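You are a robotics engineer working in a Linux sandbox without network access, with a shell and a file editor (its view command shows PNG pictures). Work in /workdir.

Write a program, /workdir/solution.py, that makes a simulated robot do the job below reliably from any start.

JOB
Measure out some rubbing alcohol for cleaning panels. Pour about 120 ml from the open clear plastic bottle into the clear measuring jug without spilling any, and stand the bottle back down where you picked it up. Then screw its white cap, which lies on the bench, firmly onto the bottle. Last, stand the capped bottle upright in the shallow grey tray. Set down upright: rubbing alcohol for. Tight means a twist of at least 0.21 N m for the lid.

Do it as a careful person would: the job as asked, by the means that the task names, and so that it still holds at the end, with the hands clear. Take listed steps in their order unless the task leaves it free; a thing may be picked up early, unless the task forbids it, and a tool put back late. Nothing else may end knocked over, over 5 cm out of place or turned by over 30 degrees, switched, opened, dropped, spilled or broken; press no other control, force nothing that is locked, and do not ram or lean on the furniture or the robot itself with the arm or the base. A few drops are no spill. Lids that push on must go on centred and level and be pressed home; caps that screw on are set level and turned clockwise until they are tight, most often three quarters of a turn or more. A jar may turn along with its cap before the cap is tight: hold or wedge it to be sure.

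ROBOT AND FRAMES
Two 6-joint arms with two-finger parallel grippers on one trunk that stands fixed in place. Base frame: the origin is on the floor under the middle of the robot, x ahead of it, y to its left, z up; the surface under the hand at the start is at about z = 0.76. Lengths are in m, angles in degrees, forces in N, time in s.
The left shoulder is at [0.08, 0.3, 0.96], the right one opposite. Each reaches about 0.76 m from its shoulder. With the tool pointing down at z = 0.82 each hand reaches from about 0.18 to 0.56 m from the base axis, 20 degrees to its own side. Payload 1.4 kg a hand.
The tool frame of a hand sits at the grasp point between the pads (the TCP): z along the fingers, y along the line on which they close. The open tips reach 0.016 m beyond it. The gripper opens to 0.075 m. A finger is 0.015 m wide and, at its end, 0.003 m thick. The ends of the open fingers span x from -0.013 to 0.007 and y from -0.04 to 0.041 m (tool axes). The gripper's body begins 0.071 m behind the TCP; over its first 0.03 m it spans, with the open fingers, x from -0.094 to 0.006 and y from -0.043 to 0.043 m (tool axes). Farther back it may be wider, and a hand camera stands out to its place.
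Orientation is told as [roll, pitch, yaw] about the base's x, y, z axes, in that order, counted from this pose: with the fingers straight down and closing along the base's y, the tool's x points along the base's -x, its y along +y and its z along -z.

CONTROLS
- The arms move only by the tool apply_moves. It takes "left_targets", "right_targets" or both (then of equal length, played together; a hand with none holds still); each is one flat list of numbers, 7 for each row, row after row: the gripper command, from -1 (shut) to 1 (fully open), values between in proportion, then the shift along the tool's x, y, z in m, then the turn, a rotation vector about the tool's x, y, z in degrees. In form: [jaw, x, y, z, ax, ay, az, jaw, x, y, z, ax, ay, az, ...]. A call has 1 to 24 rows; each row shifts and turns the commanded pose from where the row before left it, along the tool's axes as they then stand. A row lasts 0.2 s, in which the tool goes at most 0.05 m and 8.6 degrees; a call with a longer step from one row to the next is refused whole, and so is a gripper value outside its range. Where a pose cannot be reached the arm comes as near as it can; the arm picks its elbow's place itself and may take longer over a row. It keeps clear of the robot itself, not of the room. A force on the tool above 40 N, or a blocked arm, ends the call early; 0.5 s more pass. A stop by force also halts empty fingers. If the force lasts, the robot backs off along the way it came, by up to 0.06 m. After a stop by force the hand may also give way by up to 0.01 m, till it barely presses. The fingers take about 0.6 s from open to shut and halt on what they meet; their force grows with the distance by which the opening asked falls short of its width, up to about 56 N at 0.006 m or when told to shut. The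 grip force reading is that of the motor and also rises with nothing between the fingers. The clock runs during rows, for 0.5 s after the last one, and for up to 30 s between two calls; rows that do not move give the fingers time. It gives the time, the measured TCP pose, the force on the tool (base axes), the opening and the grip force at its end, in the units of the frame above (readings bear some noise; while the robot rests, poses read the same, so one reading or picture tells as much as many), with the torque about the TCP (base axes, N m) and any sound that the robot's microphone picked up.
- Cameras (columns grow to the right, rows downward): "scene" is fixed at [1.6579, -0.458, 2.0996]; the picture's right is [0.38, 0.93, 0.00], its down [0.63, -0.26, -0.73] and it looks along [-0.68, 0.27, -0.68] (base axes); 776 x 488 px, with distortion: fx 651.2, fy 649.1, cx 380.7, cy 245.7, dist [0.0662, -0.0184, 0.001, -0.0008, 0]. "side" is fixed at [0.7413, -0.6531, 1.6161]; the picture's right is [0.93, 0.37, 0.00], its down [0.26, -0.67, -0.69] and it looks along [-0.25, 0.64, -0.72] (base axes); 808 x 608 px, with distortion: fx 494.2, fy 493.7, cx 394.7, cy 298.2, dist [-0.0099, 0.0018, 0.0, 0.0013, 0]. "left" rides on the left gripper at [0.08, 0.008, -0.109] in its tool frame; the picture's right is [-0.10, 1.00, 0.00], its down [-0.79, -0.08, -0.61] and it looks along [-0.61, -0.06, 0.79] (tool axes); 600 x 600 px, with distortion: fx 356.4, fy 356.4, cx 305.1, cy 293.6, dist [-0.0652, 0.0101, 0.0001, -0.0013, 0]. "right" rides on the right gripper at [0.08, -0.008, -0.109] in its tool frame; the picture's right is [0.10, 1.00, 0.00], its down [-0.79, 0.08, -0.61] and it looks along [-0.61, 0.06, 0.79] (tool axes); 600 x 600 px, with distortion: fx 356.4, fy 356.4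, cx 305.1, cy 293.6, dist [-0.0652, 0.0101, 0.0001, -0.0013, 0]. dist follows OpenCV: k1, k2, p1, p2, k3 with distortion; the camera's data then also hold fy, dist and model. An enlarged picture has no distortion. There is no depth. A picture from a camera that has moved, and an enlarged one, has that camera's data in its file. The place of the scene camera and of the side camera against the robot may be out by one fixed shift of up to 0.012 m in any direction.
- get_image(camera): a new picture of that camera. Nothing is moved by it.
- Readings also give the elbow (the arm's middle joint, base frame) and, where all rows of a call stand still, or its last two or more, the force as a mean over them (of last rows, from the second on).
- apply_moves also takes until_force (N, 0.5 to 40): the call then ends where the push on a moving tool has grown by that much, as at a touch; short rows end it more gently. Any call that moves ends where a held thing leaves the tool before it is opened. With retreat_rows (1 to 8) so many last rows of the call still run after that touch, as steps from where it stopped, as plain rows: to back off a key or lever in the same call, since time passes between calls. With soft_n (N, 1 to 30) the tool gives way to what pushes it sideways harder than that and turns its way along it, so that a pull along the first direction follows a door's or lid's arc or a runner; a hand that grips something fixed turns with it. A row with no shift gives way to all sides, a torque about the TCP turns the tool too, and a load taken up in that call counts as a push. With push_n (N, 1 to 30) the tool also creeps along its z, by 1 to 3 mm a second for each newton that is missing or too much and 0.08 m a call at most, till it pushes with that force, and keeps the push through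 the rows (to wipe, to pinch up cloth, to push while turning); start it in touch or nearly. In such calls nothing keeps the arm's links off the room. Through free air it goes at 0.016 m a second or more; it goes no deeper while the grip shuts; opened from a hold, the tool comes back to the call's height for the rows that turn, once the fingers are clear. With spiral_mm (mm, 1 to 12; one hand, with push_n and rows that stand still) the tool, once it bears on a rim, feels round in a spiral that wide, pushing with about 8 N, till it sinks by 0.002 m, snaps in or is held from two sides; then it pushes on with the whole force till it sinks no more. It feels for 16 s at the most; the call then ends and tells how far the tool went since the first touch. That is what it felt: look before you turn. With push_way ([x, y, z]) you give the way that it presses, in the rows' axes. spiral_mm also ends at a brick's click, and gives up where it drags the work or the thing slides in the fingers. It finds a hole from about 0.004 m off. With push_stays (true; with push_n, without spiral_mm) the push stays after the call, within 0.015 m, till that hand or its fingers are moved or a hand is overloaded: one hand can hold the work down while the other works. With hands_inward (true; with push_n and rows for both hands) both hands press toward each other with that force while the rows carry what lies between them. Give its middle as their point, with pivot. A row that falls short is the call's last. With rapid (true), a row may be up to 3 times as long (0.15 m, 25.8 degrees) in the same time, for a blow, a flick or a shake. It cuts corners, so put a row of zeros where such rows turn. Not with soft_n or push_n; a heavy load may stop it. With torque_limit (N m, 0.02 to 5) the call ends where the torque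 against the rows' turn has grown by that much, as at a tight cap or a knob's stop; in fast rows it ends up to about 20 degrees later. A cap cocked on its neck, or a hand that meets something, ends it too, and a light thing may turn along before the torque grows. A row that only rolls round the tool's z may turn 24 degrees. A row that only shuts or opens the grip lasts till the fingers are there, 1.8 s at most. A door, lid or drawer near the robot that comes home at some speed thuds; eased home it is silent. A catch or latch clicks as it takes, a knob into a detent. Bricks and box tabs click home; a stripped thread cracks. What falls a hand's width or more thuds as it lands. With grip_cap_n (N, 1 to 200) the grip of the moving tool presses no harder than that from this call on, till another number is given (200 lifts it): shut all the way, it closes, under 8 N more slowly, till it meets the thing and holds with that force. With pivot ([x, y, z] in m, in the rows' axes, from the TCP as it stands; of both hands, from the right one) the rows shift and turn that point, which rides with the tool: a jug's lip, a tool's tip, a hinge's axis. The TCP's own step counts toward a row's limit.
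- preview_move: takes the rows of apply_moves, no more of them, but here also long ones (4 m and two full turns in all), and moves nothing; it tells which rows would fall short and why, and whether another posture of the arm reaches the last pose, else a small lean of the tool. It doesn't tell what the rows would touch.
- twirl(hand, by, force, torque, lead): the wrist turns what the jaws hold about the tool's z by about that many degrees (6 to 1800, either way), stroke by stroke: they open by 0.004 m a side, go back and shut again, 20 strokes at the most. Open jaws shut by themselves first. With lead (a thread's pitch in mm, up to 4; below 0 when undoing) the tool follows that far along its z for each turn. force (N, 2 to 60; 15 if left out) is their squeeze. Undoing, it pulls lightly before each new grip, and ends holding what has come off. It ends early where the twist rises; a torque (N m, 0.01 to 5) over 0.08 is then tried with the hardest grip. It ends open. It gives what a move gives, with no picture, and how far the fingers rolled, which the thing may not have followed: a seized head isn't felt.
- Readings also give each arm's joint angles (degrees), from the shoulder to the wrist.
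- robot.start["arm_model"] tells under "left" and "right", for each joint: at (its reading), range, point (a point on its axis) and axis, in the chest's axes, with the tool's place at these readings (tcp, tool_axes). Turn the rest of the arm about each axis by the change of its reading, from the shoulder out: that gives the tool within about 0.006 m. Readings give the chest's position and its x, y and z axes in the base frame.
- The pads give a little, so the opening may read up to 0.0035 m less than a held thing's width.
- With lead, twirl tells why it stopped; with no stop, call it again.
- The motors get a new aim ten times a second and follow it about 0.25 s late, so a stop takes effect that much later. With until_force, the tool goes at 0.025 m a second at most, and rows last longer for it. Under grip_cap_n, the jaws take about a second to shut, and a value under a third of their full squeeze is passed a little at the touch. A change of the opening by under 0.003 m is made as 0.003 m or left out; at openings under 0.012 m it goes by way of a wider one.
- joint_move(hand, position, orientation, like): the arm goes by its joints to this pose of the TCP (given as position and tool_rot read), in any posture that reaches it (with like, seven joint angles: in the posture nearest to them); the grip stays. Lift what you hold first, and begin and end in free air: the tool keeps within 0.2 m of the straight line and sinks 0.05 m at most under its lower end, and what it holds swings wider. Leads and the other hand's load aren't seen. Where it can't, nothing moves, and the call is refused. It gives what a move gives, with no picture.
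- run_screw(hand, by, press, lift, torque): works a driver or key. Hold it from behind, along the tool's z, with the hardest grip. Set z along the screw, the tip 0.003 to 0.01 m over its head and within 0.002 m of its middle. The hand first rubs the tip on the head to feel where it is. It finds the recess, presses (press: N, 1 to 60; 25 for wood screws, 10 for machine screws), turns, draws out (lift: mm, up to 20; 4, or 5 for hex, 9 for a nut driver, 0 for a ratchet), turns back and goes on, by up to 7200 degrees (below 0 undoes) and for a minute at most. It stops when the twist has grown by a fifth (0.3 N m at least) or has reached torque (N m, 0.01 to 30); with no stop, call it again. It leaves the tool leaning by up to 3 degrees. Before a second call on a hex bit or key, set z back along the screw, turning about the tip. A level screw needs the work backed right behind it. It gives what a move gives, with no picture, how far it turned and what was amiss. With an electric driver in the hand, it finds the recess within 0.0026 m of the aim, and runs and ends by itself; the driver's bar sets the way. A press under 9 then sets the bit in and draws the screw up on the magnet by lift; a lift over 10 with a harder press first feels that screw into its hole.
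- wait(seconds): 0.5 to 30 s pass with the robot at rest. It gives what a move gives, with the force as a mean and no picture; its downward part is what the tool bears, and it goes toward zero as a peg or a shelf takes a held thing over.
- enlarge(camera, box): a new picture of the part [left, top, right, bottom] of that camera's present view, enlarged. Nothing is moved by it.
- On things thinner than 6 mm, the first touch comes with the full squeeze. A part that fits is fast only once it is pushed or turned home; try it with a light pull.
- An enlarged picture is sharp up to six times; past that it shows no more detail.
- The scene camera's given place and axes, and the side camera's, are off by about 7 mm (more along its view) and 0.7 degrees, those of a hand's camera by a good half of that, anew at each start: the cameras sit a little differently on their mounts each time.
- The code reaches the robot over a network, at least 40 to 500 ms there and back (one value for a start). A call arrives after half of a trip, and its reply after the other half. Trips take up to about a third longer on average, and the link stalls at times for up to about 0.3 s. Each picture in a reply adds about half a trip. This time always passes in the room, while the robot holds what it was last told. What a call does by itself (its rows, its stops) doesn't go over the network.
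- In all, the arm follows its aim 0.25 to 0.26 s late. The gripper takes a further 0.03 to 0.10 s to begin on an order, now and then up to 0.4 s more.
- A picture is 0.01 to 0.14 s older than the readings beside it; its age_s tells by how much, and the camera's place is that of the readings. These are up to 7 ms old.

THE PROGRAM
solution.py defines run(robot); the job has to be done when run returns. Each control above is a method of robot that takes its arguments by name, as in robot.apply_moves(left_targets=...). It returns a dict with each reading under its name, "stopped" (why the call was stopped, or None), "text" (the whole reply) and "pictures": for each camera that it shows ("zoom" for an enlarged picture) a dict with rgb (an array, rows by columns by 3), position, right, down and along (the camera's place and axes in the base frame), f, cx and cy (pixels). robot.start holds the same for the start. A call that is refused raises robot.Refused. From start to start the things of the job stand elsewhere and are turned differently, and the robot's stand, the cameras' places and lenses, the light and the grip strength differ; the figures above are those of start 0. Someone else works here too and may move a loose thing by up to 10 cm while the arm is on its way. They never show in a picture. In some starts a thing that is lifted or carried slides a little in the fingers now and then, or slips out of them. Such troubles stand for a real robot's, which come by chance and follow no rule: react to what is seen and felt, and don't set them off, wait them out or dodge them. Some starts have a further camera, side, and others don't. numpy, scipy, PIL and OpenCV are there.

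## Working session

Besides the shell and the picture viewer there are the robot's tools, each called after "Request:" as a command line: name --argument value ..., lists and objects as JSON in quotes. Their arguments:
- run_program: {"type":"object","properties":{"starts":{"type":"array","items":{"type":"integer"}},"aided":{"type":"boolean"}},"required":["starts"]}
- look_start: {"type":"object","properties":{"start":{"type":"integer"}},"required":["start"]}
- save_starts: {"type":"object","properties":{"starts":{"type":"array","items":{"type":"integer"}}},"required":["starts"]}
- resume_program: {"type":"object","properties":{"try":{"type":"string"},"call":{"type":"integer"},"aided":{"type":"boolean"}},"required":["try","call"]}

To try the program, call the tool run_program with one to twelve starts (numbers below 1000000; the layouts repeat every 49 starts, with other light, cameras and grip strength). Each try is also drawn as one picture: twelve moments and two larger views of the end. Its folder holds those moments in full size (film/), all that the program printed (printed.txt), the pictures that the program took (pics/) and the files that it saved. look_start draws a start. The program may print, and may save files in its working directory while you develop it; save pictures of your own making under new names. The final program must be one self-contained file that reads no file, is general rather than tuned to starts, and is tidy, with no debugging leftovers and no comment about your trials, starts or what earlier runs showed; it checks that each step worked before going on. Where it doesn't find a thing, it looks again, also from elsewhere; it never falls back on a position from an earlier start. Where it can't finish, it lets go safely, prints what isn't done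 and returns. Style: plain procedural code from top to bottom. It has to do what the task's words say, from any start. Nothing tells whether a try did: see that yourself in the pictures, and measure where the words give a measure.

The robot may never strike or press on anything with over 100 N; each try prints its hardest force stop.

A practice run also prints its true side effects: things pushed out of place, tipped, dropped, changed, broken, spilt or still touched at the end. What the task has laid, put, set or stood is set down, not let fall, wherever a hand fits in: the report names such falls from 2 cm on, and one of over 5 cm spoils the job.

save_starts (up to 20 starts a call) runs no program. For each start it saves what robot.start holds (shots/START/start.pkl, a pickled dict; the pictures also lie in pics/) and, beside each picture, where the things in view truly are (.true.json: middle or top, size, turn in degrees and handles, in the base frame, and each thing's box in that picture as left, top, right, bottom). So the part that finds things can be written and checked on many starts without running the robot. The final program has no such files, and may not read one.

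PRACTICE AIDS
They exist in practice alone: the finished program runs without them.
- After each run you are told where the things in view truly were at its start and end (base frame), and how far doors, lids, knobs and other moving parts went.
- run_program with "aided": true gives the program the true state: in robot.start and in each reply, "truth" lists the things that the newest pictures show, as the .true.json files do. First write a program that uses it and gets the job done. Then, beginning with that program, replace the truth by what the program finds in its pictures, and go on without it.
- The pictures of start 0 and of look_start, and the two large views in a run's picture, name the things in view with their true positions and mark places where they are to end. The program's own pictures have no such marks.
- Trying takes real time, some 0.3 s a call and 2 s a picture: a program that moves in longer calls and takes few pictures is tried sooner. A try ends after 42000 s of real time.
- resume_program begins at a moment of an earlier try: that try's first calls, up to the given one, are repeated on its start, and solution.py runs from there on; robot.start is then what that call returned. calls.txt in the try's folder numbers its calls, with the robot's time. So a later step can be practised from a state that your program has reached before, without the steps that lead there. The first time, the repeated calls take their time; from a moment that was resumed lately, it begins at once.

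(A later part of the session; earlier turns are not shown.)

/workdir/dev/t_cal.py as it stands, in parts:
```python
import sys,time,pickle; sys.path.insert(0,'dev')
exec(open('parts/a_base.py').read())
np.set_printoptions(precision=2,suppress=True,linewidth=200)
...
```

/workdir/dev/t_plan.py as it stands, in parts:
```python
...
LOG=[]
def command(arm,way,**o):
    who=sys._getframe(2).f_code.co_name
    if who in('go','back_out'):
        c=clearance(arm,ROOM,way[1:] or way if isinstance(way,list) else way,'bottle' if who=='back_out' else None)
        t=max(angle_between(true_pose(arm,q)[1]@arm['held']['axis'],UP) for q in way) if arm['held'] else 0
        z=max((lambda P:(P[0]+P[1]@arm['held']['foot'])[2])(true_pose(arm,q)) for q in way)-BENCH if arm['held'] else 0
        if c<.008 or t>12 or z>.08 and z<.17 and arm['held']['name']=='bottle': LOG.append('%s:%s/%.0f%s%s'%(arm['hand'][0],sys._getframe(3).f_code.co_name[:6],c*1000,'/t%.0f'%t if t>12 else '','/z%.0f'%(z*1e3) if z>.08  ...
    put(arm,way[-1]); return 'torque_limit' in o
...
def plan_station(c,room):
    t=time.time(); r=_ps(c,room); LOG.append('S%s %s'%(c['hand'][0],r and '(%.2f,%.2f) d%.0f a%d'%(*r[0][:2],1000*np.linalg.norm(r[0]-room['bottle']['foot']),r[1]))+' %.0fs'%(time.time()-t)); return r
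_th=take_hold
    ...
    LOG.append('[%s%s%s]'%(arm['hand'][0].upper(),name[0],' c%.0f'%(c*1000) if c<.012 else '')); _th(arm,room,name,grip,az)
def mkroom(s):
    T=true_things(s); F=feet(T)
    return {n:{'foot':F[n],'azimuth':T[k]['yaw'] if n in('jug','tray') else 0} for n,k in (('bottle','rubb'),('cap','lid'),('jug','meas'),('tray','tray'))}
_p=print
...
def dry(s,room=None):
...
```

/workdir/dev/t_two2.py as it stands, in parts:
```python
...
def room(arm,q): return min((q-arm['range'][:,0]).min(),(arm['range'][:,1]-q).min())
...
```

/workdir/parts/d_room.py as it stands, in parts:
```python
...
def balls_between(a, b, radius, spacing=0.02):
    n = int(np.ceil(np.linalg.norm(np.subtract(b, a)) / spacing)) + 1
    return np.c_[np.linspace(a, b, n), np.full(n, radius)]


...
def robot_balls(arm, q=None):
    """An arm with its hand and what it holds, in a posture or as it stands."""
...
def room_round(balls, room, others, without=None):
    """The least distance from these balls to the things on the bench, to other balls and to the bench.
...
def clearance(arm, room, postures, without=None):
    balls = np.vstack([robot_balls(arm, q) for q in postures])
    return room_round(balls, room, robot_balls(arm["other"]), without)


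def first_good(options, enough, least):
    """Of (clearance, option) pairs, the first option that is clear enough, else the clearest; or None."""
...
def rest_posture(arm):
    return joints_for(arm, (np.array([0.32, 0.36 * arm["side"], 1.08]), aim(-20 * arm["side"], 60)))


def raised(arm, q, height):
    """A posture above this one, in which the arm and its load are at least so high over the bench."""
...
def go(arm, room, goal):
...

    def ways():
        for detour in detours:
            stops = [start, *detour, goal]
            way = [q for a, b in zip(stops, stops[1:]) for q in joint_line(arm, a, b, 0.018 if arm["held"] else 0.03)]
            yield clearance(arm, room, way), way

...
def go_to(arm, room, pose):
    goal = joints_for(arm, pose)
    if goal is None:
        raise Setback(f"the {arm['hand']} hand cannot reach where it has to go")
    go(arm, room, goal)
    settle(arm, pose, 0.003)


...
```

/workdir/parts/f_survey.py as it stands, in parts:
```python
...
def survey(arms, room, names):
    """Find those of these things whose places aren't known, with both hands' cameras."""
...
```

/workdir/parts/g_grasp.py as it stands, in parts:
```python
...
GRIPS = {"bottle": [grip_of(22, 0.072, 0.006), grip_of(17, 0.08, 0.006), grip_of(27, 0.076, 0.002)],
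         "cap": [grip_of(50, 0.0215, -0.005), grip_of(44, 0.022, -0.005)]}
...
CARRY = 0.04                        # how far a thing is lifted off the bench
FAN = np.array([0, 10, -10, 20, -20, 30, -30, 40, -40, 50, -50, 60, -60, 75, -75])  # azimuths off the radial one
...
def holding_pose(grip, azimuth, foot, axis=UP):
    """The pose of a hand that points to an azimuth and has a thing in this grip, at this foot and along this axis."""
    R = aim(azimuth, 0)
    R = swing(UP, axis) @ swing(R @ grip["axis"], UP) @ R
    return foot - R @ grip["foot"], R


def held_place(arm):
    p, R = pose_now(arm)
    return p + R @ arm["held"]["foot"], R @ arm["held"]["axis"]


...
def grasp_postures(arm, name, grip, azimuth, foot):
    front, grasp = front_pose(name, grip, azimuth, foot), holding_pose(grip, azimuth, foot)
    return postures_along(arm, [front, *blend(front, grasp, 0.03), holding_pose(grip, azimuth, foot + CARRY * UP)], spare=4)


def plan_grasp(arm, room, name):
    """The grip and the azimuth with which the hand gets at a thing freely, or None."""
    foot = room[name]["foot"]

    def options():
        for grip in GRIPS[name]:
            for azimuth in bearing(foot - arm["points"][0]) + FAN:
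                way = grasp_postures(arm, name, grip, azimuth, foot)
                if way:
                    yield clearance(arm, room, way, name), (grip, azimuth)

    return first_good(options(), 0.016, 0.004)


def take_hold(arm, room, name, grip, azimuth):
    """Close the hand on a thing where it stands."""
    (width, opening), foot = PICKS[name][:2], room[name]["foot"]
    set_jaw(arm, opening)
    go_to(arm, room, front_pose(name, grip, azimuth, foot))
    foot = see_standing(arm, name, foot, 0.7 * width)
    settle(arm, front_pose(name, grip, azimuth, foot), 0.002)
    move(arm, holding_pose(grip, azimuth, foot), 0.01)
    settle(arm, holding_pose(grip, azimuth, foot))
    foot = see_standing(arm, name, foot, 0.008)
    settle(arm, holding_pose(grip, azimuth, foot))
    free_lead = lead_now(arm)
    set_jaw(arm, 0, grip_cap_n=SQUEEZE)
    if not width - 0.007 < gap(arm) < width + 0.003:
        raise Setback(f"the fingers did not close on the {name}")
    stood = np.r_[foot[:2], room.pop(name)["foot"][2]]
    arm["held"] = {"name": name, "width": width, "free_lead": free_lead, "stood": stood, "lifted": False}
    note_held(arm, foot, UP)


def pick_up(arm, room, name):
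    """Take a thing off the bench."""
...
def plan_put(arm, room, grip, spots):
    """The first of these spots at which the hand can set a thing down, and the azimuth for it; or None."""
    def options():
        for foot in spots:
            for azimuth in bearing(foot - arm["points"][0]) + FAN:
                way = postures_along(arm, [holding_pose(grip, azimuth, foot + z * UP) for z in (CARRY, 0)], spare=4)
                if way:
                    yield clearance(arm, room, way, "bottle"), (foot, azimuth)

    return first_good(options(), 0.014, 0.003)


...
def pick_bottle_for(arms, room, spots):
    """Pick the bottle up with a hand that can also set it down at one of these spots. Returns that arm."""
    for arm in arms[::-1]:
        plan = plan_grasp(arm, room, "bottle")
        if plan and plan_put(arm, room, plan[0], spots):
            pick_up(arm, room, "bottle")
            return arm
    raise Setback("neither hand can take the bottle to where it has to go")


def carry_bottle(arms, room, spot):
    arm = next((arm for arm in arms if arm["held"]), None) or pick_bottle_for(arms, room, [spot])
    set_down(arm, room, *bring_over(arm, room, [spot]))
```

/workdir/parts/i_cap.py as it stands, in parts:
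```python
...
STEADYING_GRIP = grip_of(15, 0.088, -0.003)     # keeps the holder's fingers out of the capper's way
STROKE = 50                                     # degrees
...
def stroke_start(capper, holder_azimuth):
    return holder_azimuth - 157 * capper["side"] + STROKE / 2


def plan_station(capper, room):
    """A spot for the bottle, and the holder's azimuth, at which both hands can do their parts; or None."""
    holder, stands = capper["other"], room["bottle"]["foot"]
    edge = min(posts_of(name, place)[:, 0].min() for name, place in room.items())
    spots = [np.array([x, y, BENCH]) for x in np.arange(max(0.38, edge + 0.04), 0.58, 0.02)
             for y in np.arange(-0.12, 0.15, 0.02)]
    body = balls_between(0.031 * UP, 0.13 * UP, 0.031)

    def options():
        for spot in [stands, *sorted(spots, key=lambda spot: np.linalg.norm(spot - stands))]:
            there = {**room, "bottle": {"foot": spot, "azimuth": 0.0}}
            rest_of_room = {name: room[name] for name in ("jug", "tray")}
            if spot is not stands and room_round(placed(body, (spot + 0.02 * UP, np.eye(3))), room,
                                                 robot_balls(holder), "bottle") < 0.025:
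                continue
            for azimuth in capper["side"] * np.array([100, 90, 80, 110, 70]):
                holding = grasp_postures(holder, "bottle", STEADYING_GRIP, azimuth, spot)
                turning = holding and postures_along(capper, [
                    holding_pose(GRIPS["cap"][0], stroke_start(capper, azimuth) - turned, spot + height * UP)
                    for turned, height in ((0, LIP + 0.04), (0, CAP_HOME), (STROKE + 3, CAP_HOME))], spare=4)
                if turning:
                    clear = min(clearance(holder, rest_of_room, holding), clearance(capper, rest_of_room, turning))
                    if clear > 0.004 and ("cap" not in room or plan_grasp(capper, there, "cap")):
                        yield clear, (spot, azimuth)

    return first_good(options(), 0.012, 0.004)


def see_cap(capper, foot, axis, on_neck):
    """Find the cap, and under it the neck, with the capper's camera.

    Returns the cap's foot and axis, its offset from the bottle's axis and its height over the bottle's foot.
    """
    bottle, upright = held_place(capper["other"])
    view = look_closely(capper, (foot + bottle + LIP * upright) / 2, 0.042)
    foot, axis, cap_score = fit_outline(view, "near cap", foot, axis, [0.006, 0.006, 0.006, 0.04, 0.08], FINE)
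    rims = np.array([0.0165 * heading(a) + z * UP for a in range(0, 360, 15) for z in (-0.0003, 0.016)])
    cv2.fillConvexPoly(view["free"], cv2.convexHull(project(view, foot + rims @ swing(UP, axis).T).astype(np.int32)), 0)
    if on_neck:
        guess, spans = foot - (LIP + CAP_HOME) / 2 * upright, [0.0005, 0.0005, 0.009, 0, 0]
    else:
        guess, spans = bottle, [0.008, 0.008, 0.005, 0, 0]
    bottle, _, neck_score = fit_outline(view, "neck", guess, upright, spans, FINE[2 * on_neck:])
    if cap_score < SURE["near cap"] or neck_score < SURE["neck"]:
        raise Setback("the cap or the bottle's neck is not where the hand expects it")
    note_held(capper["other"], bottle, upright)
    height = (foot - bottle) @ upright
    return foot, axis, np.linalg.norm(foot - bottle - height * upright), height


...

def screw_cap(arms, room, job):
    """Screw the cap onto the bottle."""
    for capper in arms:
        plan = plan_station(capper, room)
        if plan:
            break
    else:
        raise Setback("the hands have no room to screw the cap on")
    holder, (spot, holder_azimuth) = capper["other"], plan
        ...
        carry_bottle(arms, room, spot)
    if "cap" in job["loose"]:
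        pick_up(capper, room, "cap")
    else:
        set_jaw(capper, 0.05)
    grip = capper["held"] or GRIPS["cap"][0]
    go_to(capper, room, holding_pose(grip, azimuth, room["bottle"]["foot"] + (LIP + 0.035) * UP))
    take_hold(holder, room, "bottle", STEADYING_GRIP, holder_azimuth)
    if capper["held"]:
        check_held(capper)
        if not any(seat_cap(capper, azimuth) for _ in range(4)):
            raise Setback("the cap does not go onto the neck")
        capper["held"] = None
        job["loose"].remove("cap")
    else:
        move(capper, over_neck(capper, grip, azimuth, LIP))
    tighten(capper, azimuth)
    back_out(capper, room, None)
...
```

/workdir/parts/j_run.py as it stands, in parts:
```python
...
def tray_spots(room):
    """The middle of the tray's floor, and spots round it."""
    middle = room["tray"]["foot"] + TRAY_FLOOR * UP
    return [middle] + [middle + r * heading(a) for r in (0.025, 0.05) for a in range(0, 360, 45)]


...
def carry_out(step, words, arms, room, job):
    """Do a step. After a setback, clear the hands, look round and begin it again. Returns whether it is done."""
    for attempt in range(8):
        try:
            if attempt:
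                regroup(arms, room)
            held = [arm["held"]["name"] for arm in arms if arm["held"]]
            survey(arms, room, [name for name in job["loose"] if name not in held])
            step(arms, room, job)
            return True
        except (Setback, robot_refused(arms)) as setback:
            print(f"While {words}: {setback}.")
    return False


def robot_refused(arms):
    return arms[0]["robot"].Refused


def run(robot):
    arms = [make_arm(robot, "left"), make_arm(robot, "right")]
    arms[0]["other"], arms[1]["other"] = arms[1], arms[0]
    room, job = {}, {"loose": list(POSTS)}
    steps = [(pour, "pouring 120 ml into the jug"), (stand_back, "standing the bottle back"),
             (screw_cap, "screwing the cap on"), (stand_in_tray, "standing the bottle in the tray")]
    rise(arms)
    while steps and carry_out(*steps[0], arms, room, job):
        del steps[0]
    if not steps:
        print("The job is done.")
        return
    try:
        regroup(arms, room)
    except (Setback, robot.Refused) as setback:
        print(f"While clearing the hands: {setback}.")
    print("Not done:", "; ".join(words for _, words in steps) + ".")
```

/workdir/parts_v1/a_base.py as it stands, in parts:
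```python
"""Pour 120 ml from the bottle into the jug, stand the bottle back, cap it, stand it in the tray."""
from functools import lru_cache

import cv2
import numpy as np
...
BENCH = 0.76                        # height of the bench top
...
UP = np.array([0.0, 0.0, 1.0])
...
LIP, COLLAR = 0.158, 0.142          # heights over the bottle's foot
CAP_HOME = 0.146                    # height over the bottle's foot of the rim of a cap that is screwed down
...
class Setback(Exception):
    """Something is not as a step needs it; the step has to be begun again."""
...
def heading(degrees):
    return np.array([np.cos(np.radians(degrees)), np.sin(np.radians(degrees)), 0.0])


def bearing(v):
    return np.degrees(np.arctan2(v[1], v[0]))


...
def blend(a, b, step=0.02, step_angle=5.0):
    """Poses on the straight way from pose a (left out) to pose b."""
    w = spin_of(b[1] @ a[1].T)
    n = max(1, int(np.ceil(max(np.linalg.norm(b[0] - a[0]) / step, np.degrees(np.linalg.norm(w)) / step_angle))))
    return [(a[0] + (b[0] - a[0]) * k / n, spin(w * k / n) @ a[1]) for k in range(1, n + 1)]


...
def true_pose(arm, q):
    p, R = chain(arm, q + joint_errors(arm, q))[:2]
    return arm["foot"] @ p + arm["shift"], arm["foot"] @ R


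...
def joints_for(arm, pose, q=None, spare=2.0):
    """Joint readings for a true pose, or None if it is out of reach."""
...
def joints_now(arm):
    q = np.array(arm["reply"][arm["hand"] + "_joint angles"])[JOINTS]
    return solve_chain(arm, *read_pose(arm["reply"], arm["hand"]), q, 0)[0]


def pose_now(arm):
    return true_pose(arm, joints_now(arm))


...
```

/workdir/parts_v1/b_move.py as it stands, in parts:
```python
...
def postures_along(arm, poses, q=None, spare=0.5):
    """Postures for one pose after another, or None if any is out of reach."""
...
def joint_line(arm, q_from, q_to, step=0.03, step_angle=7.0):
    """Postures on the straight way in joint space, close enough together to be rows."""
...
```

View /workdir/v/a.png

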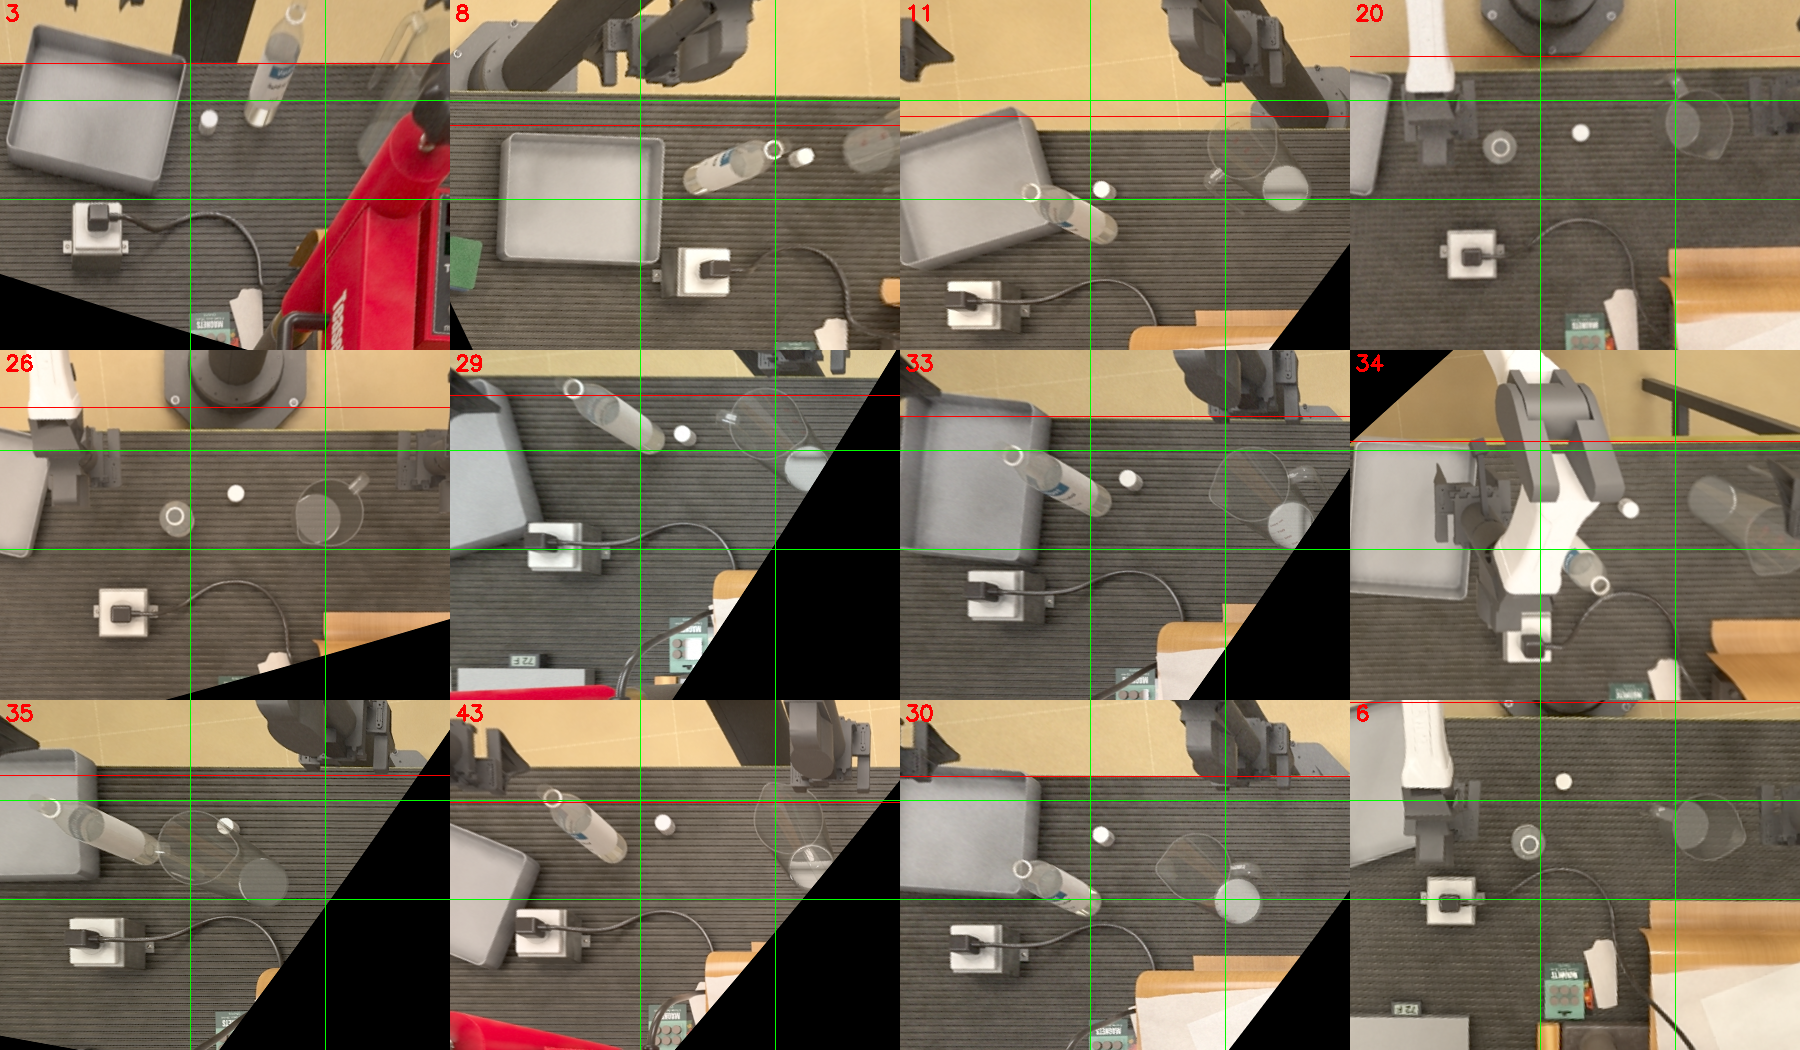

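```bash
cd /workdir; cat > dev/sub.py <<'E'
def sub(f,a,b):
    f='/workdir/parts/'+f if '/' not in f else f
    s=open(f).read(); assert s.count(a)==1,(f,a,s.count(a)); open(f,'w').write(s.replace(a,b))
def between(f,a,b,new):
    f='/workdir/parts/'+f if '/' not in f else f
    s=open(f).read(); i=s.index(a); j=s.index(b,i) if b else len(s); open(f,'w').write(s[:i]+new+s[j:])
E
python3 - <<'E'
exec(open('dev/sub.py').read())
sub('d_room.py','''    def ways():
        for detour in detours:
            stops = [start, *detour, goal]
            way = [q for a, b in zip(stops, stops[1:]) for q in joint_line(arm, a, b, 0.018 if arm["held"] else 0.03)]
''','''    def leg(a, b):
        if arm["held"] is None:
            return joint_line(arm, a, b)
        return postures_along(arm, blend(true_pose(arm, a), true_pose(arm, b), 0.016), a) or joint_line(arm, a, b, 0.016)

    def ways():
        for detour in detours:
            stops = [start, *detour, goal]
            way = [q for a, b in zip(stops, stops[1:]) for q in leg(a, b)]
''')
between('i_cap.py','def plan_station','def see_cap','''def plan_station(capper, room):
    """A spot for the bottle, and the holder's azimuth, at which both hands can do their parts; or None.

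    Spot and holder keep to the strip of the bench in which the things stand, for that is known to be free.
    """
    holder, stands = capper["other"], room["bottle"]["foot"]
    depths = [place["foot"][0] for name, place in room.items() if name != "tray"]
    spots = [np.array([x, y, BENCH]) for x in np.arange(min(depths) - 0.02, max(depths), 0.02)
             for y in np.arange(-0.12, 0.15, 0.02)]
    fixed = {name: room[name] for name in ("jug", "tray")}

    def options():
        for spot in [stands, *sorted(spots, key=lambda spot: np.linalg.norm(spot - stands))]:
            body = balls_between(spot + 0.045 * UP, spot + 0.13 * UP, 0.031)
            if spot is not stands and room_round(body, room, robot_balls(holder), "bottle") < 0.025:
                continue
            there = {**room, "bottle": {"foot": spot, "azimuth": 0.0}}
            for azimuth in capper["side"] * np.array([90, 100, 80, 110, 70]):
                if (spot - 0.2 * heading(azimuth))[0] > max(depths) + 0.01:
                    continue
                holding = grasp_postures(holder, "bottle", STEADYING_GRIP, azimuth, spot)
                turning = holding and postures_along(capper, [
                    holding_pose(GRIPS["cap"][0], stroke_start(capper, azimuth) - turned, spot + height * UP)
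                    for turned, height in ((0, LIP + 0.04), (0, CAP_HOME), (STROKE + 3, CAP_HOME))], spare=4)
                if turning:
                    clear = min(clearance(holder, fixed, holding), clearance(capper, fixed, turning))
                    if clear > 0.004 and ("cap" not in room or plan_grasp(capper, there, "cap")):
                        yield clear, (spot, azimuth)

    return first_good(options(), 0.012, 0.004)


''')
E
sed -i "s/if c<.008 or t>12/if c<.007 or t>8/; s/if t>12 else/if t>8 else/" dev/t_plan.py
cat > dev/plan_all.sh <<'E'
cd /workdir; export OMP_NUM_THREADS=1 OPENBLAS_NUM_THREADS=1; (timeout 550 python3 dev/t_plan.py $(seq 0 2 48) > /tmp/p0 &  timeout 550 python3 dev/t_plan.py $(seq 1 2 48) > /tmp/p1; wait); sort -n /tmp/p0 /tmp/p1 | sed 's/\[[LR][bc]\] //g' | cut -c1-200
E
bash dev/plan_all.sh
```

```text
0 Sl (0.47,0.12) d35 a110 1s 3s
1 Sl (0.54,0.02) d84 a100 1s 3s
2 Sl (0.51,0.06) d147 a90 1s !!!! Setback('the right arm has no free way') ['stand_in_tray', 'set_down', 'let_go', 'rest', 'go'] 4s
3 Sl (0.45,0.08) d57 a110 1s 4s
4 Sl (0.48,-0.08) d110 a90 1s [Lc c9] 4s
5 Sl (0.47,-0.10) d64 a90 0s 3s
6 Sl (0.48,-0.04) d113 a90 0s 3s
7 Sl (0.43,0.16) d0 a90 0s 2s
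8 Sl (0.49,-0.02) d85 a80 1s 4s
9 Sl (0.49,0.15) d0 a90 0s 2s
10 Sl (0.51,-0.04) d86 a90 1s [Lc c4] 4s
11 Sl (0.55,0.08) d196 a100 1s 4s
12 Sl (0.52,0.02) d168 a90 1s [Lc c8] 4s
13 Sl (0.49,-0.06) d54 a90 1s 3s
14 Sl (0.49,0.08) d50 a90 0s 3s
15 Sl None 2s Sr (0.41,0.10) d123 a-80 1s [Rc c10] 6s
16 Sl (0.49,0.15) d0 a90 0s 2s
17 Sl (0.51,0.04) d63 a100 1s 4s
18 Sl None 5s Sr (0.37,-0.10) d96 a-70 1s [Rc c12] 9s
19 Sl (0.46,-0.10) d177 a90 0s 3s
20 Sl None 3s Sr None 1s !!!! Setback('the hands have no room to screw the cap on') ['screw_cap'] 4s
21 Sl (0.49,-0.04) d164 a90 1s 4s
22 Sl (0.45,0.10) d75 a80 1s 4s
23 Sl (0.53,0.02) d36 a90 0s 4s
24 Sl (0.48,-0.04) d46 a100 0s 3s
25 Sl (0.49,0.08) d46 a90 0s 3s
26 Sl None 0s Sr None 1s !!!! Setback('the hands have no room to screw the cap on') ['screw_cap'] 2s
27 Sl (0.45,0.11) d0 a90 0s 2s
28 Sl (0.48,0.10) d0 a90 0s 3s
29 Sl (0.38,-0.11) d0 a90 0s 2s
30 Sl (0.54,0.04) d173 a100 1s 4s
31 Sl (0.53,0.08) d42 a90 0s 3s
32 Sl (0.42,-0.10) d0 a90 0s 3s
33 Sl (0.52,0.04) d143 a100 1s 4s
34 Sl (0.52,-0.02) d92 a100 2s [Lc c6] [Rb c4] r:go_to/4 5s
35 Sl (0.46,0.14) d346 a80 2s 5s
36 Sl (0.48,0.03) d0 a90 0s 2s
37 Sl (0.48,-0.01) d0 a90 0s 3s
38 Sl (0.51,0.06) d51 a90 0s 3s
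39 Sl (0.51,-0.02) d26 a90 0s 3s
40 [Lb c12] Sl (0.51,0.04) d12 a90 0s [Lc c8] 4s
41 Sl (0.49,-0.06) d108 a90 1s [Lc c11] 4s
42 Sl (0.52,0.14) d0 a90 0s 2s
43 Sl (0.49,-0.04) d152 a90 0s 3s
44 Sl (0.50,0.10) d0 a100 0s 2s
45 Sl (0.49,-0.06) d84 a90 1s 3s
46 Sl (0.52,0.06) d36 a100 0s 3s
47 Sl (0.52,0.02) d164 a90 1s 4s
48 Sl (0.43,0.03) d0 a90 0s 3s
```

```bash
cd /workdir; python3 - <<'E'
exec(open('dev/sub.py').read())
sub('i_cap.py','''    depths = [place["foot"][0] for name, place in room.items() if name != "tray"]
    spots = [np.array([x, y, BENCH]) for x in np.arange(min(depths) - 0.02, max(depths), 0.02)
             for y in np.arange(-0.12, 0.15, 0.02)]
''','''    near = sorted(place["foot"][0] for place in room.values())[1] - 0.05
    far = max(place["foot"][0] for name, place in room.items() if name != "tray")
    spots = [np.array([x, y, BENCH]) for x in np.arange(near, far, 0.02) for y in np.arange(-0.16, 0.17, 0.02)]
''')
sub('i_cap.py','max(depths) + 0.01','far + 0.01')
E
python3 dev/t_plan.py 15 18 20 26 34 10 35| sed 's/\[[LR][bc]\] //g'
cat > /tmp/a.py <<'E'
exec(open('/workdir/dev/t_plan.py').read().split("if __name__")[0])
_bo=back_out
def back_out(arm,room,name):
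    p,R=pose_now(arm); _bo(arm,room,name); q=joints_now(arm); _p('back',p,pose_now(arm)[0]-p,bearing(R[:,2]),q.round(),clearance(arm,room,[q]),[true_pose(arm,raised(arm,q,h))[0] for h in (.07,.2)],room['tray'],rest_posture(arm).round())
dry(2)
E
python3 /tmp/a.py
```

```text
15 Sl None 5s Sr (0.42,0.10) d112 a-80 1s [Rc c10] 9s
18 Sl None 5s Sr (0.36,-0.08) d97 a-70 1s [Rc c5] 9s
20 Sl (0.42,-0.14) d104 a80 1s 3s
26 Sl (0.47,-0.10) d78 a90 1s [Lc c10] 4s
34 Sl (0.54,-0.00) d87 a100 1s [Lc c4] 4s
10 Sl (0.50,-0.04) d90 a90 1s [Lc c4] 4s
35 Sl (0.43,0.06) d276 a90 4s [Lc c5] 8s
back [ 0.5357 -0.088   0.83  ] [-0.0707  0.0249  0.035 ] -19.38942413926746 [ 49.  35. 112. -33. 117.  13.] 0.032925555168860435 [array([ 0.4649, -0.0631,  0.8871]), array([ 0.4649, -0.0631,  1.0171])] {'foot': array([ 0.453, -0.324,  0.76 ]), 'azimuth': 12.0} [-19. -11.  92.  75.  72. -35.]
back [ 0.4078 -0.1384  0.83  ] [-0.0724 -0.0195  0.035 ] 15.064847003414497 [ 37.  -6. 172. -52. 110.   9.] 0.03292490770419583 [array([ 0.3354, -0.1579,  0.8871]), array([ 0.3354, -0.1579,  1.0171])] {'foot': array([ 0.453, -0.324,  0.76 ]), 'azimuth': 12.0} [-19. -11.  92.  75.  72. -35.]
back [ 0.3989 -0.1361  0.928 ] [-0.0369  0.0473  0.07  ] -52.0000332145326 [52. 22. 80. 38. 89.  1.] 0.0572178700783373 [array([ 0.362 , -0.0888,  0.998 ]), array([ 0.362 , -0.0888,  1.0423])] {'foot': array([ 0.453, -0.324,  0.76 ]), 'azimuth': 12.0} [-19. -11.  92.  75.  72. -35.]
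back [ 0.4015 -0.143   0.848 ] [-0.013  -0.0739  0.035 ] 80.00010180535092 [-12.  23. 120.  44.  15. -98.] 0.030732587003204668 [array([ 0.3885, -0.2168,  0.9042]), array([ 0.3885, -0.2168,  1.0342])] {'foot': array([ 0.453, -0.324,  0.76 ]), 'azimuth': 12.0} [-19. -11.  92.  75.  72. -35.]
back [ 0.4546 -0.3048  0.834 ] [-0.0078  0.029   0.1   ] -74.85475492463928 [ 24.  34.  86.  81. 156. 113.] 0.020351650626526312 [array([ 0.4467, -0.2758,  0.934 ]), array([ 0.4467, -0.2758,  0.934 ])] {'foot': array([ 0.453, -0.324,  0.76 ]), 'azimuth': 12.0} [-19. -11.  92.  75.  72. -35.]
2 [Lb] Sl (0.40,-0.14) d139 a80 2s [Rb] [Lc] [Rb] [Rb] !!!! Setback('the right arm has no free way') ['stand_in_tray', 'set_down', 'let_go', 'rest', 'go'] 5s
```

```bash
cd /workdir; python3 - <<'E'
exec(open('dev/sub.py').read())
sub('i_cap.py','''                    if clear > 0.004 and ("cap" not in room or plan_grasp(capper, there, "cap")):
                        yield clear, (spot, azimuth)

    return first_good(options(), 0.012, 0.004)''','''                    if clear > 0.004 and "cap" in room:
                        clear = min(clear, max((each[0] for each in grasps(capper, there, "cap")), default=0))
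                    yield clear, (spot, azimuth)

    return first_good(options(), 0.01, 0.005)''')
between('g_grasp.py','def plan_grasp','def take_hold','''def grasps(arm, room, name):
    """The grips and azimuths with which the hand can reach a thing, each with its clearance."""
    foot = room[name]["foot"]
    for grip in GRIPS[name]:
        for azimuth in bearing(foot - arm["points"][0]) + FAN:
            way = grasp_postures(arm, name, grip, azimuth, foot)
            if way:
                yield clearance(arm, room, way, name), (grip, azimuth)


def plan_grasp(arm, room, name):
    return first_good(grasps(arm, room, name), 0.016, 0.003)


''')
sub('g_grasp.py','''        for foot in spots:
            for azimuth in bearing(foot - arm["points"][0]) + FAN:
                way = postures_along(arm, [holding_pose(grip, azimuth, foot + z * UP) for z in (CARRY, 0)], spare=4)
                if way:
                    yield clearance(arm, room, way, "bottle"), (foot, azimuth)
''','''        for off in FAN:
            for foot in spots:
                azimuth = bearing(foot - arm["points"][0]) + off
                shifts = (0.06 * (UP - heading(azimuth)), CARRY * UP, 0)
                way = postures_along(arm, [holding_pose(grip, azimuth, foot + shift) for shift in shifts], spare=4)
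                if way:
                    yield clearance(arm, room, way, "bottle"), (foot, azimuth)
''')
sub('g_grasp.py','"""The first of these spots at which the hand can set a thing down, and the azimuth for it; or None."""','"""One of these spots at which the hand can set a thing down and back out, and the azimuth for it; or None."""')
sub('j_run.py','for r in (0.025, 0.05)','for r in (0.03, 0.06)')
s=open('dev/t_plan.py').read()
s=s.replace("def mkroom","""_sd=set_down
def set_down(arm,room,foot,az):
    if foot[2]>BENCH+.001:
        LOG.append('T%.0f/%+.0f/c%.0f'%(1000*np.linalg.norm((foot-room['tray']['foot'])[:2]),az-bearing(foot-arm['points'][0]),1000*clearance(arm,room,[joints_for(arm,holding_pose(arm['held'],az,foot))])))
    _sd(arm,room,foot,az)
def mkroom""")
open('dev/t_plan.py','w').write(s)
E
bash dev/plan_all.sh
```

```text
0 Sl (0.47,0.12) d35 a110 1s T30/+0/c19 4s
1 Sl (0.54,0.02) d85 a100 1s T60/+0/c19 4s
2 Sl (0.40,-0.14) d139 a80 2s T60/+0/c19 5s
3 Sl (0.46,0.08) d58 a110 1s T30/+0/c19 4s
4 Sl (0.47,-0.10) d110 a90 1s T60/+0/c17 4s
5 Sl (0.46,-0.10) d74 a90 1s T60/-10/c15 3s
6 Sl (0.45,-0.06) d103 a80 1s T60/+0/c19 4s
7 Sl (0.43,0.16) d0 a90 0s T60/+10/c15 2s
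8 Sl (0.48,-0.02) d94 a80 1s T30/+0/c15 4s
9 Sl (0.49,0.15) d0 a90 0s T60/-20/c15 3s
10 Sl (0.52,-0.02) d99 a100 9s [Lc c7] T60/+0/c19 12s
11 Sl (0.53,0.06) d193 a90 2s T60/+0/c17 5s
12 Sl (0.53,0.04) d188 a90 2s [Lc c9] T60/+0/c19 5s
13 Sl (0.48,-0.06) d55 a90 1s T60/+0/c19 4s
14 Sl (0.49,0.08) d50 a90 1s T30/+0/c17 3s
15 Sl None 5s Sr (0.42,0.10) d112 a-80 12s [Rc c10] T30/+0/c15 20s
16 Sl (0.49,0.15) d0 a90 0s T30/+0/c18 2s
17 Sl (0.50,0.06) d85 a100 1s [Rb c11] T60/-10/c17 4s
18 Sl None 5s Sr (0.36,-0.10) d103 a-70 2s T30/+20/c19 9s
19 Sl (0.41,-0.14) d148 a80 0s [Rb c10] T60/+0/c14 3s
20 Sl (0.42,-0.14) d104 a80 1s T60/+0/c19 4s
21 Sl (0.51,-0.04) d158 a90 1s T30/+0/c19 4s
22 Sl (0.45,0.10) d75 a90 1s [Rb c10] T30/+20/c17 4s
23 Sl (0.52,-0.00) d34 a90 0s T60/+0/c14 3s
24 Sl (0.48,-0.04) d48 a100 0s T60/+0/c19 3s
25 Sl (0.50,0.08) d42 a90 1s T60/+0/c19 3s
26 Sl (0.43,-0.12) d108 a80 1s [Lc c11] T60/+0/c19 4s
27 Sl (0.45,0.11) d0 a90 0s T30/+0/c16 2s
28 Sl (0.48,0.10) d0 a90 0s T30/+0/c19 2s
29 Sl (0.38,-0.11) d0 a90 0s T30/+0/c17 3s
30 Sl (0.55,0.04) d169 a100 2s T30/+0/c17 4s
31 Sl (0.54,0.08) d38 a90 0s T30/+0/c19 3s
32 Sl (0.42,-0.10) d0 a90 0s T60/+10/c14 3s
33 Sl (0.52,0.04) d143 a100 2s T60/+0/c19 5s
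34 Sl None 5s Sr (0.54,-0.06) d57 a-100 1s !!!! Setback('the left arm has no free way') ['screw_cap', 'take_hold', 'take_hold', 'go_to', 'go'] 7s
35 Sl (0.45,0.08) d289 a80 5s T60/+0/c19 8s
36 Sl (0.48,0.03) d0 a90 0s T60/+0/c14 2s
37 Sl (0.48,-0.01) d0 a90 0s T30/+0/c18 3s
38 Sl (0.52,0.06) d49 a90 1s T60/+0/c19 4s
39 Sl (0.50,-0.02) d33 a90 0s T60/-10/c14 3s
40 [Lb c12] Sl (0.50,0.02) d28 a90 3s [Lc c9] T30/+0/c19 6s
41 Sl (0.48,-0.06) d111 a90 1s [Lc c11] T60/+0/c19 4s
42 Sl (0.52,0.14) d0 a90 0s T30/+0/c19 2s
43 Sl (0.48,-0.04) d151 a90 1s T30/+0/c19 3s
44 Sl (0.50,0.10) d0 a100 0s T60/+0/c17 2s
45 Sl (0.48,0.02) d161 a90 1s T60/+0/c14 4s
46 Sl (0.52,0.06) d44 a100 1s T60/-10/c16 3s
47 Sl (0.53,0.02) d161 a100 1s T30/+0/c14 4s
48 Sl (0.43,0.03) d0 a90 0s T30/+0/c19 2s
```

```bash
cd /workdir; python3 - <<'E'
exec(open('dev/sub.py').read())
sub('g_grasp.py','''        for off in FAN:
            for foot in spots:
                azimuth = bearing(foot - arm["points"][0]) + off
                shifts = (0.06 * (UP - heading(azimuth)), CARRY * UP, 0)
                way = postures_along(arm, [holding_pose(grip, azimuth, foot + shift) for shift in shifts], spare=4)
                if way:
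                    yield clearance(arm, room, way, "bottle"), (foot, azimuth)

    return first_good(options(), 0.014, 0.003)''','''        for foot, off in sorted(product(spots, FAN), key=lambda pair: np.linalg.norm(pair[0] - spots[0]) + abs(pair[1]) / 1200):
            azimuth = bearing(foot - arm["points"][0]) + off
            shifts = (0.06 * (UP - heading(azimuth)), CARRY * UP, 0)
            way = postures_along(arm, [holding_pose(grip, azimuth, foot + shift) for shift in shifts], spare=4)
            if way:
                yield clearance(arm, room, way, "bottle"), (foot, azimuth)

    return first_good(options(), 0.012, 0.003)''')
sub('a_base.py','from functools import lru_cache\n','from functools import lru_cache\nfrom itertools import product\n')
sub('j_run.py','for r in (0.03, 0.06) for a in range(0, 360, 45)','for r in (0.02, 0.04, 0.06) for a in range(0, 360, 30)')
sub('i_cap.py','first_good(options(), 0.01, 0.005)','first_good(options(), 0.011, 0.008)')
sub('i_cap.py','if clear > 0.004 and "cap" in room','if clear > 0.008 and "cap" in room')
between('i_cap.py','def screw_cap','    if capper["held"]:\n        check_held','''def plan_capping(arms, room):
    """Which hand is to turn the cap, whether it has to pick it up before the bottle is moved, and the station."""
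    for capper in arms:
        plan = plan_station(capper, room)
        if plan:
            return capper, False, *plan
        if "cap" in room and plan_grasp(capper, room, "cap"):
            plan = plan_station(capper, {name: place for name, place in room.items() if name != "cap"})
            if plan:
                return capper, True, *plan
    raise Setback("the hands have no room to screw the cap on")


def screw_cap(arms, room, job):
    """Screw the cap onto the bottle."""
    capper, cap_first, spot, holder_azimuth = plan_capping(arms, room)
    holder, azimuth = capper["other"], stroke_start(capper, holder_azimuth)
    if cap_first:
        pick_up(capper, room, "cap")
        go_to(capper, room, holding_pose(capper["held"], azimuth, spot + (LIP + 0.09) * UP - 0.05 * heading(azimuth)))
    if np.linalg.norm(spot - room["bottle"]["foot"]) > 0.001:
        carry_bottle(arms, room, spot)
    if "cap" in room:
        pick_up(capper, room, "cap")
    grip = capper["held"] or GRIPS["cap"][0]
    go_to(capper, room, holding_pose(grip, azimuth, room["bottle"]["foot"] + (LIP + 0.035) * UP))
    take_hold(holder, room, "bottle", STEADYING_GRIP, holder_azimuth)
''')
sub('g_grasp.py','''        plan = plan_grasp(arm, room, "bottle")
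        if plan and plan_put''','''        plan = arm["held"] is None and plan_grasp(arm, room, "bottle")
        if plan and plan_put''')
sub('g_grasp.py','''next((arm for arm in arms if arm["held"]), None) or pick''','''holder_of(arms, "bottle") or pick''')
sub('g_grasp.py','''def held_place(arm):''','''def holder_of(arms, name):
    return next((arm for arm in arms if arm["held"] and arm["held"]["name"] == name), None)


def held_place(arm):''')
sub('j_run.py','''            held = [arm["held"]["name"] for arm in arms if arm["held"]]
            survey(arms, room, [name for name in job["loose"] if name not in held])''','''            survey(arms, room, [name for name in job["loose"] if not holder_of(arms, name)])''')
sub('j_run.py','''robot_refused(arms)) as''','''arms[0]["robot"].Refused) as''')
between('j_run.py','def robot_refused','def run(','')
s=open('dev/t_plan.py').read()
s=s.replace("LOG.append('S%s %s'%(c['hand'][0],","LOG.append('S%s %s'%(c['hand'][0]+'B'*('cap' not in room),")
open('dev/t_plan.py','w').write(s)
E
bash dev/plan_all.sh | awk '{printf "%s%s", $0, (NR%2?"  ||  ":"\n")}'
```

```text
0 Sl (0.47,0.12) d35 a110 1s T20/+0/c14 3s  ||  1 Sl (0.54,0.02) d85 a100 1s T20/-20/c15 4s
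2 Sl (0.40,-0.14) d139 a80 2s T20/-20/c12 5s  ||  3 Sl (0.46,0.08) d58 a110 1s T20/-10/c13 4s
4 Sl (0.47,-0.10) d110 a90 1s T20/-20/c12 4s  ||  5 Sl (0.46,-0.10) d74 a90 1s T20/+20/c13 3s
6 Sl (0.45,-0.06) d103 a80 1s T20/+10/c15 4s  ||  7 Sl (0.43,0.16) d0 a90 0s T20/+40/c13 3s
8 Sl (0.48,-0.02) d94 a80 1s T20/+0/c13 4s  ||  9 Sl (0.49,0.15) d0 a90 0s T20/-50/c14 3s
10 Sl None 8s SlB (0.49,-0.04) d94 a90 1s [Lc c7] T40/+0/c18 13s  ||  11 Sl (0.53,0.06) d193 a90 2s T20/+20/c14 4s
12 Sl (0.53,0.04) d188 a90 2s [Lc c9] T20/-20/c13 5s  ||  13 Sl (0.48,-0.06) d55 a90 1s T20/-20/c13 4s
14 Sl (0.49,0.08) d50 a90 0s T20/+0/c12 3s  ||  15 Sl None 3s SlB (0.49,0.06) d41 a90 0s [Lc c12] !!!! Setback('the right arm has no free way') ['screw_cap', 'carry_bottle', 'pick_bottle_for', 'pick_up', 'take_hold', 'take_hold', 'go_to', 'go'] 5s
16 Sl (0.49,0.15) d0 a90 0s T20/+0/c13 2s  ||  17 Sl (0.50,0.06) d85 a100 1s [Rb c11] T20/+20/c13 4s
18 Sl None 4s Sr (0.36,-0.10) d103 a-70 1s T40/+20/c19 9s  ||  19 Sl (0.43,-0.12) d161 a80 1s T20/-20/c14 4s
20 Sl (0.42,-0.14) d104 a80 1s T20/+20/c13 4s  ||  21 Sl (0.51,-0.04) d158 a90 1s T20/-10/c13 4s
22 Sl (0.45,0.10) d75 a80 1s T40/+20/c19 5s  ||  23 Sl (0.52,-0.00) d34 a90 0s T40/+0/c12 4s
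24 Sl (0.48,-0.04) d48 a100 0s T20/-10/c13 3s  ||  25 Sl (0.50,0.08) d42 a90 0s T40/+0/c18 4s
26 Sl (0.43,-0.12) d108 a80 6s [Lc c11] T20/+20/c14 9s  ||  27 Sl (0.45,0.11) d0 a90 0s T20/+0/c14 2s
28 Sl (0.48,0.10) d0 a90 0s T20/+0/c14 2s  ||  29 Sl (0.38,-0.11) d0 a90 0s T40/+0/c19 3s
30 Sl (0.55,0.04) d169 a100 2s T20/+0/c13 4s  ||  31 Sl (0.54,0.08) d38 a90 0s T20/+10/c14 3s
32 Sl (0.42,-0.10) d0 a90 0s T20/-20/c15 3s  ||  33 Sl (0.52,0.04) d143 a100 2s T40/+0/c15 5s
34 Sl None 4s SlB (0.53,-0.00) d97 a100 1s T40/+0/c15 9s  ||  35 Sl (0.45,0.08) d289 a80 5s T20/+20/c14 8s
36 Sl (0.48,0.03) d0 a90 0s T20/+20/c13 3s  ||  37 Sl (0.48,-0.01) d0 a90 0s T20/-10/c12 3s
38 Sl (0.52,0.06) d49 a90 1s T40/+0/c19 3s  ||  39 Sl (0.50,-0.02) d33 a90 0s T20/+20/c14 3s
40 [Lb c12] Sl (0.50,0.02) d28 a90 2s [Lc c9] T20/+10/c13 5s  ||  41 Sl (0.48,-0.06) d111 a90 1s [Lc c11] T20/-20/c14 4s
42 Sl (0.52,0.14) d0 a90 0s T20/+0/c13 2s  ||  43 Sl (0.48,-0.04) d151 a90 1s T20/+0/c14 3s
44 Sl (0.50,0.10) d0 a100 0s T20/-20/c13 3s  ||  45 Sl (0.48,0.02) d161 a90 1s T20/+20/c14 4s
46 Sl (0.52,0.06) d44 a100 1s T20/+10/c13 3s  ||  47 Sl (0.53,0.02) d161 a100 1s T20/-10/c14 4s
48 Sl (0.43,0.03) d0 a90 0s T20/+0/c13 2s  ||  
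```

```bash
cd /workdir; python3 - <<'E'
exec(open('dev/sub.py').read())
sub('g_grasp.py','''                yield clearance(arm, room, way, "bottle"), (foot, azimuth)

    return first_good(options(), 0.012, 0.003)''','''                yield clearance({**arm, "held": None}, room, way, "bottle"), (foot, azimuth)

    return first_good(options(), 0.018, 0.003)''')
E
cat > /tmp/a.py <<'E'
exec(open('/workdir/dev/t_plan.py').read().split("if __name__")[0])
_go=go
def go(arm,room,goal):
    try: _go(arm,room,goal)
    except Setback:
        s=joints_now(arm); _p(arm['hand'],true_pose(arm,s)[0],s.round(),true_pose(arm,goal)[0],goal.round(),bearing(true_pose(arm,goal)[1][:,2]),pose_now(arm['other'])[0])
        for qs in ([s],[goal],[raised(arm,goal,.07)],[raised(arm,goal,.2)],joint_line(arm,raised(arm,goal,.07),goal),joint_line(arm,s,raised(arm,goal,.07))):
            _p(true_pose(arm,qs[0])[0],'other %.3f'%clearance(arm,{},qs),[(n,round(room_round(np.vstack([robot_balls(arm,q) for q in qs]),{n:room[n]},np.array([[9,9,9,0.]])),3)) for n in room])
        raise
dry(15)
E
python3 /tmp/a.py
```

```text
right [ 0.4663 -0.04    0.9628] [ 27.  23.  87.  33.  66. -28.] [0.4607 0.0601 0.855 ] [ 53.  39. 112. -38. 132.  18.] 8.263445200060625 [0.4482 0.0968 1.03  ]
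[ 0.4663 -0.04    0.9628] other 0.054 [('jug', np.float64(0.171)), ('tray', np.float64(0.151)), ('bottle', np.float64(0.102))]
[0.4607 0.0601 0.855 ] other 0.041 [('jug', np.float64(0.041)), ('tray', np.float64(0.035)), ('bottle', np.float64(0.033))]
[0.4607 0.0601 0.8994] other 0.010 [('jug', np.float64(0.085)), ('tray', np.float64(0.057)), ('bottle', np.float64(0.036))]
[0.4607 0.0601 1.0294] other -0.028 [('jug', np.float64(0.171)), ('tray', np.float64(0.171)), ('bottle', np.float64(0.106))]
[0.4612 0.0607 0.8771] other 0.026 [('jug', np.float64(0.041)), ('tray', np.float64(0.035)), ('bottle', np.float64(0.032))]
[ 0.4735 -0.0297  0.9499] other -0.008 [('jug', np.float64(0.085)), ('tray', np.float64(0.054)), ('bottle', np.float64(0.018))]
15 [Lb] Sl None 3s SlB (0.49,0.06) d41 a90 0s [Lc c12] [Rb] !!!! Setback('the right arm has no free way') ['screw_cap', 'carry_bottle', 'pick_bottle_for', 'pick_up', 'take_hold', 'take_hold', 'go_to', 'go', 'go'] 5s
```

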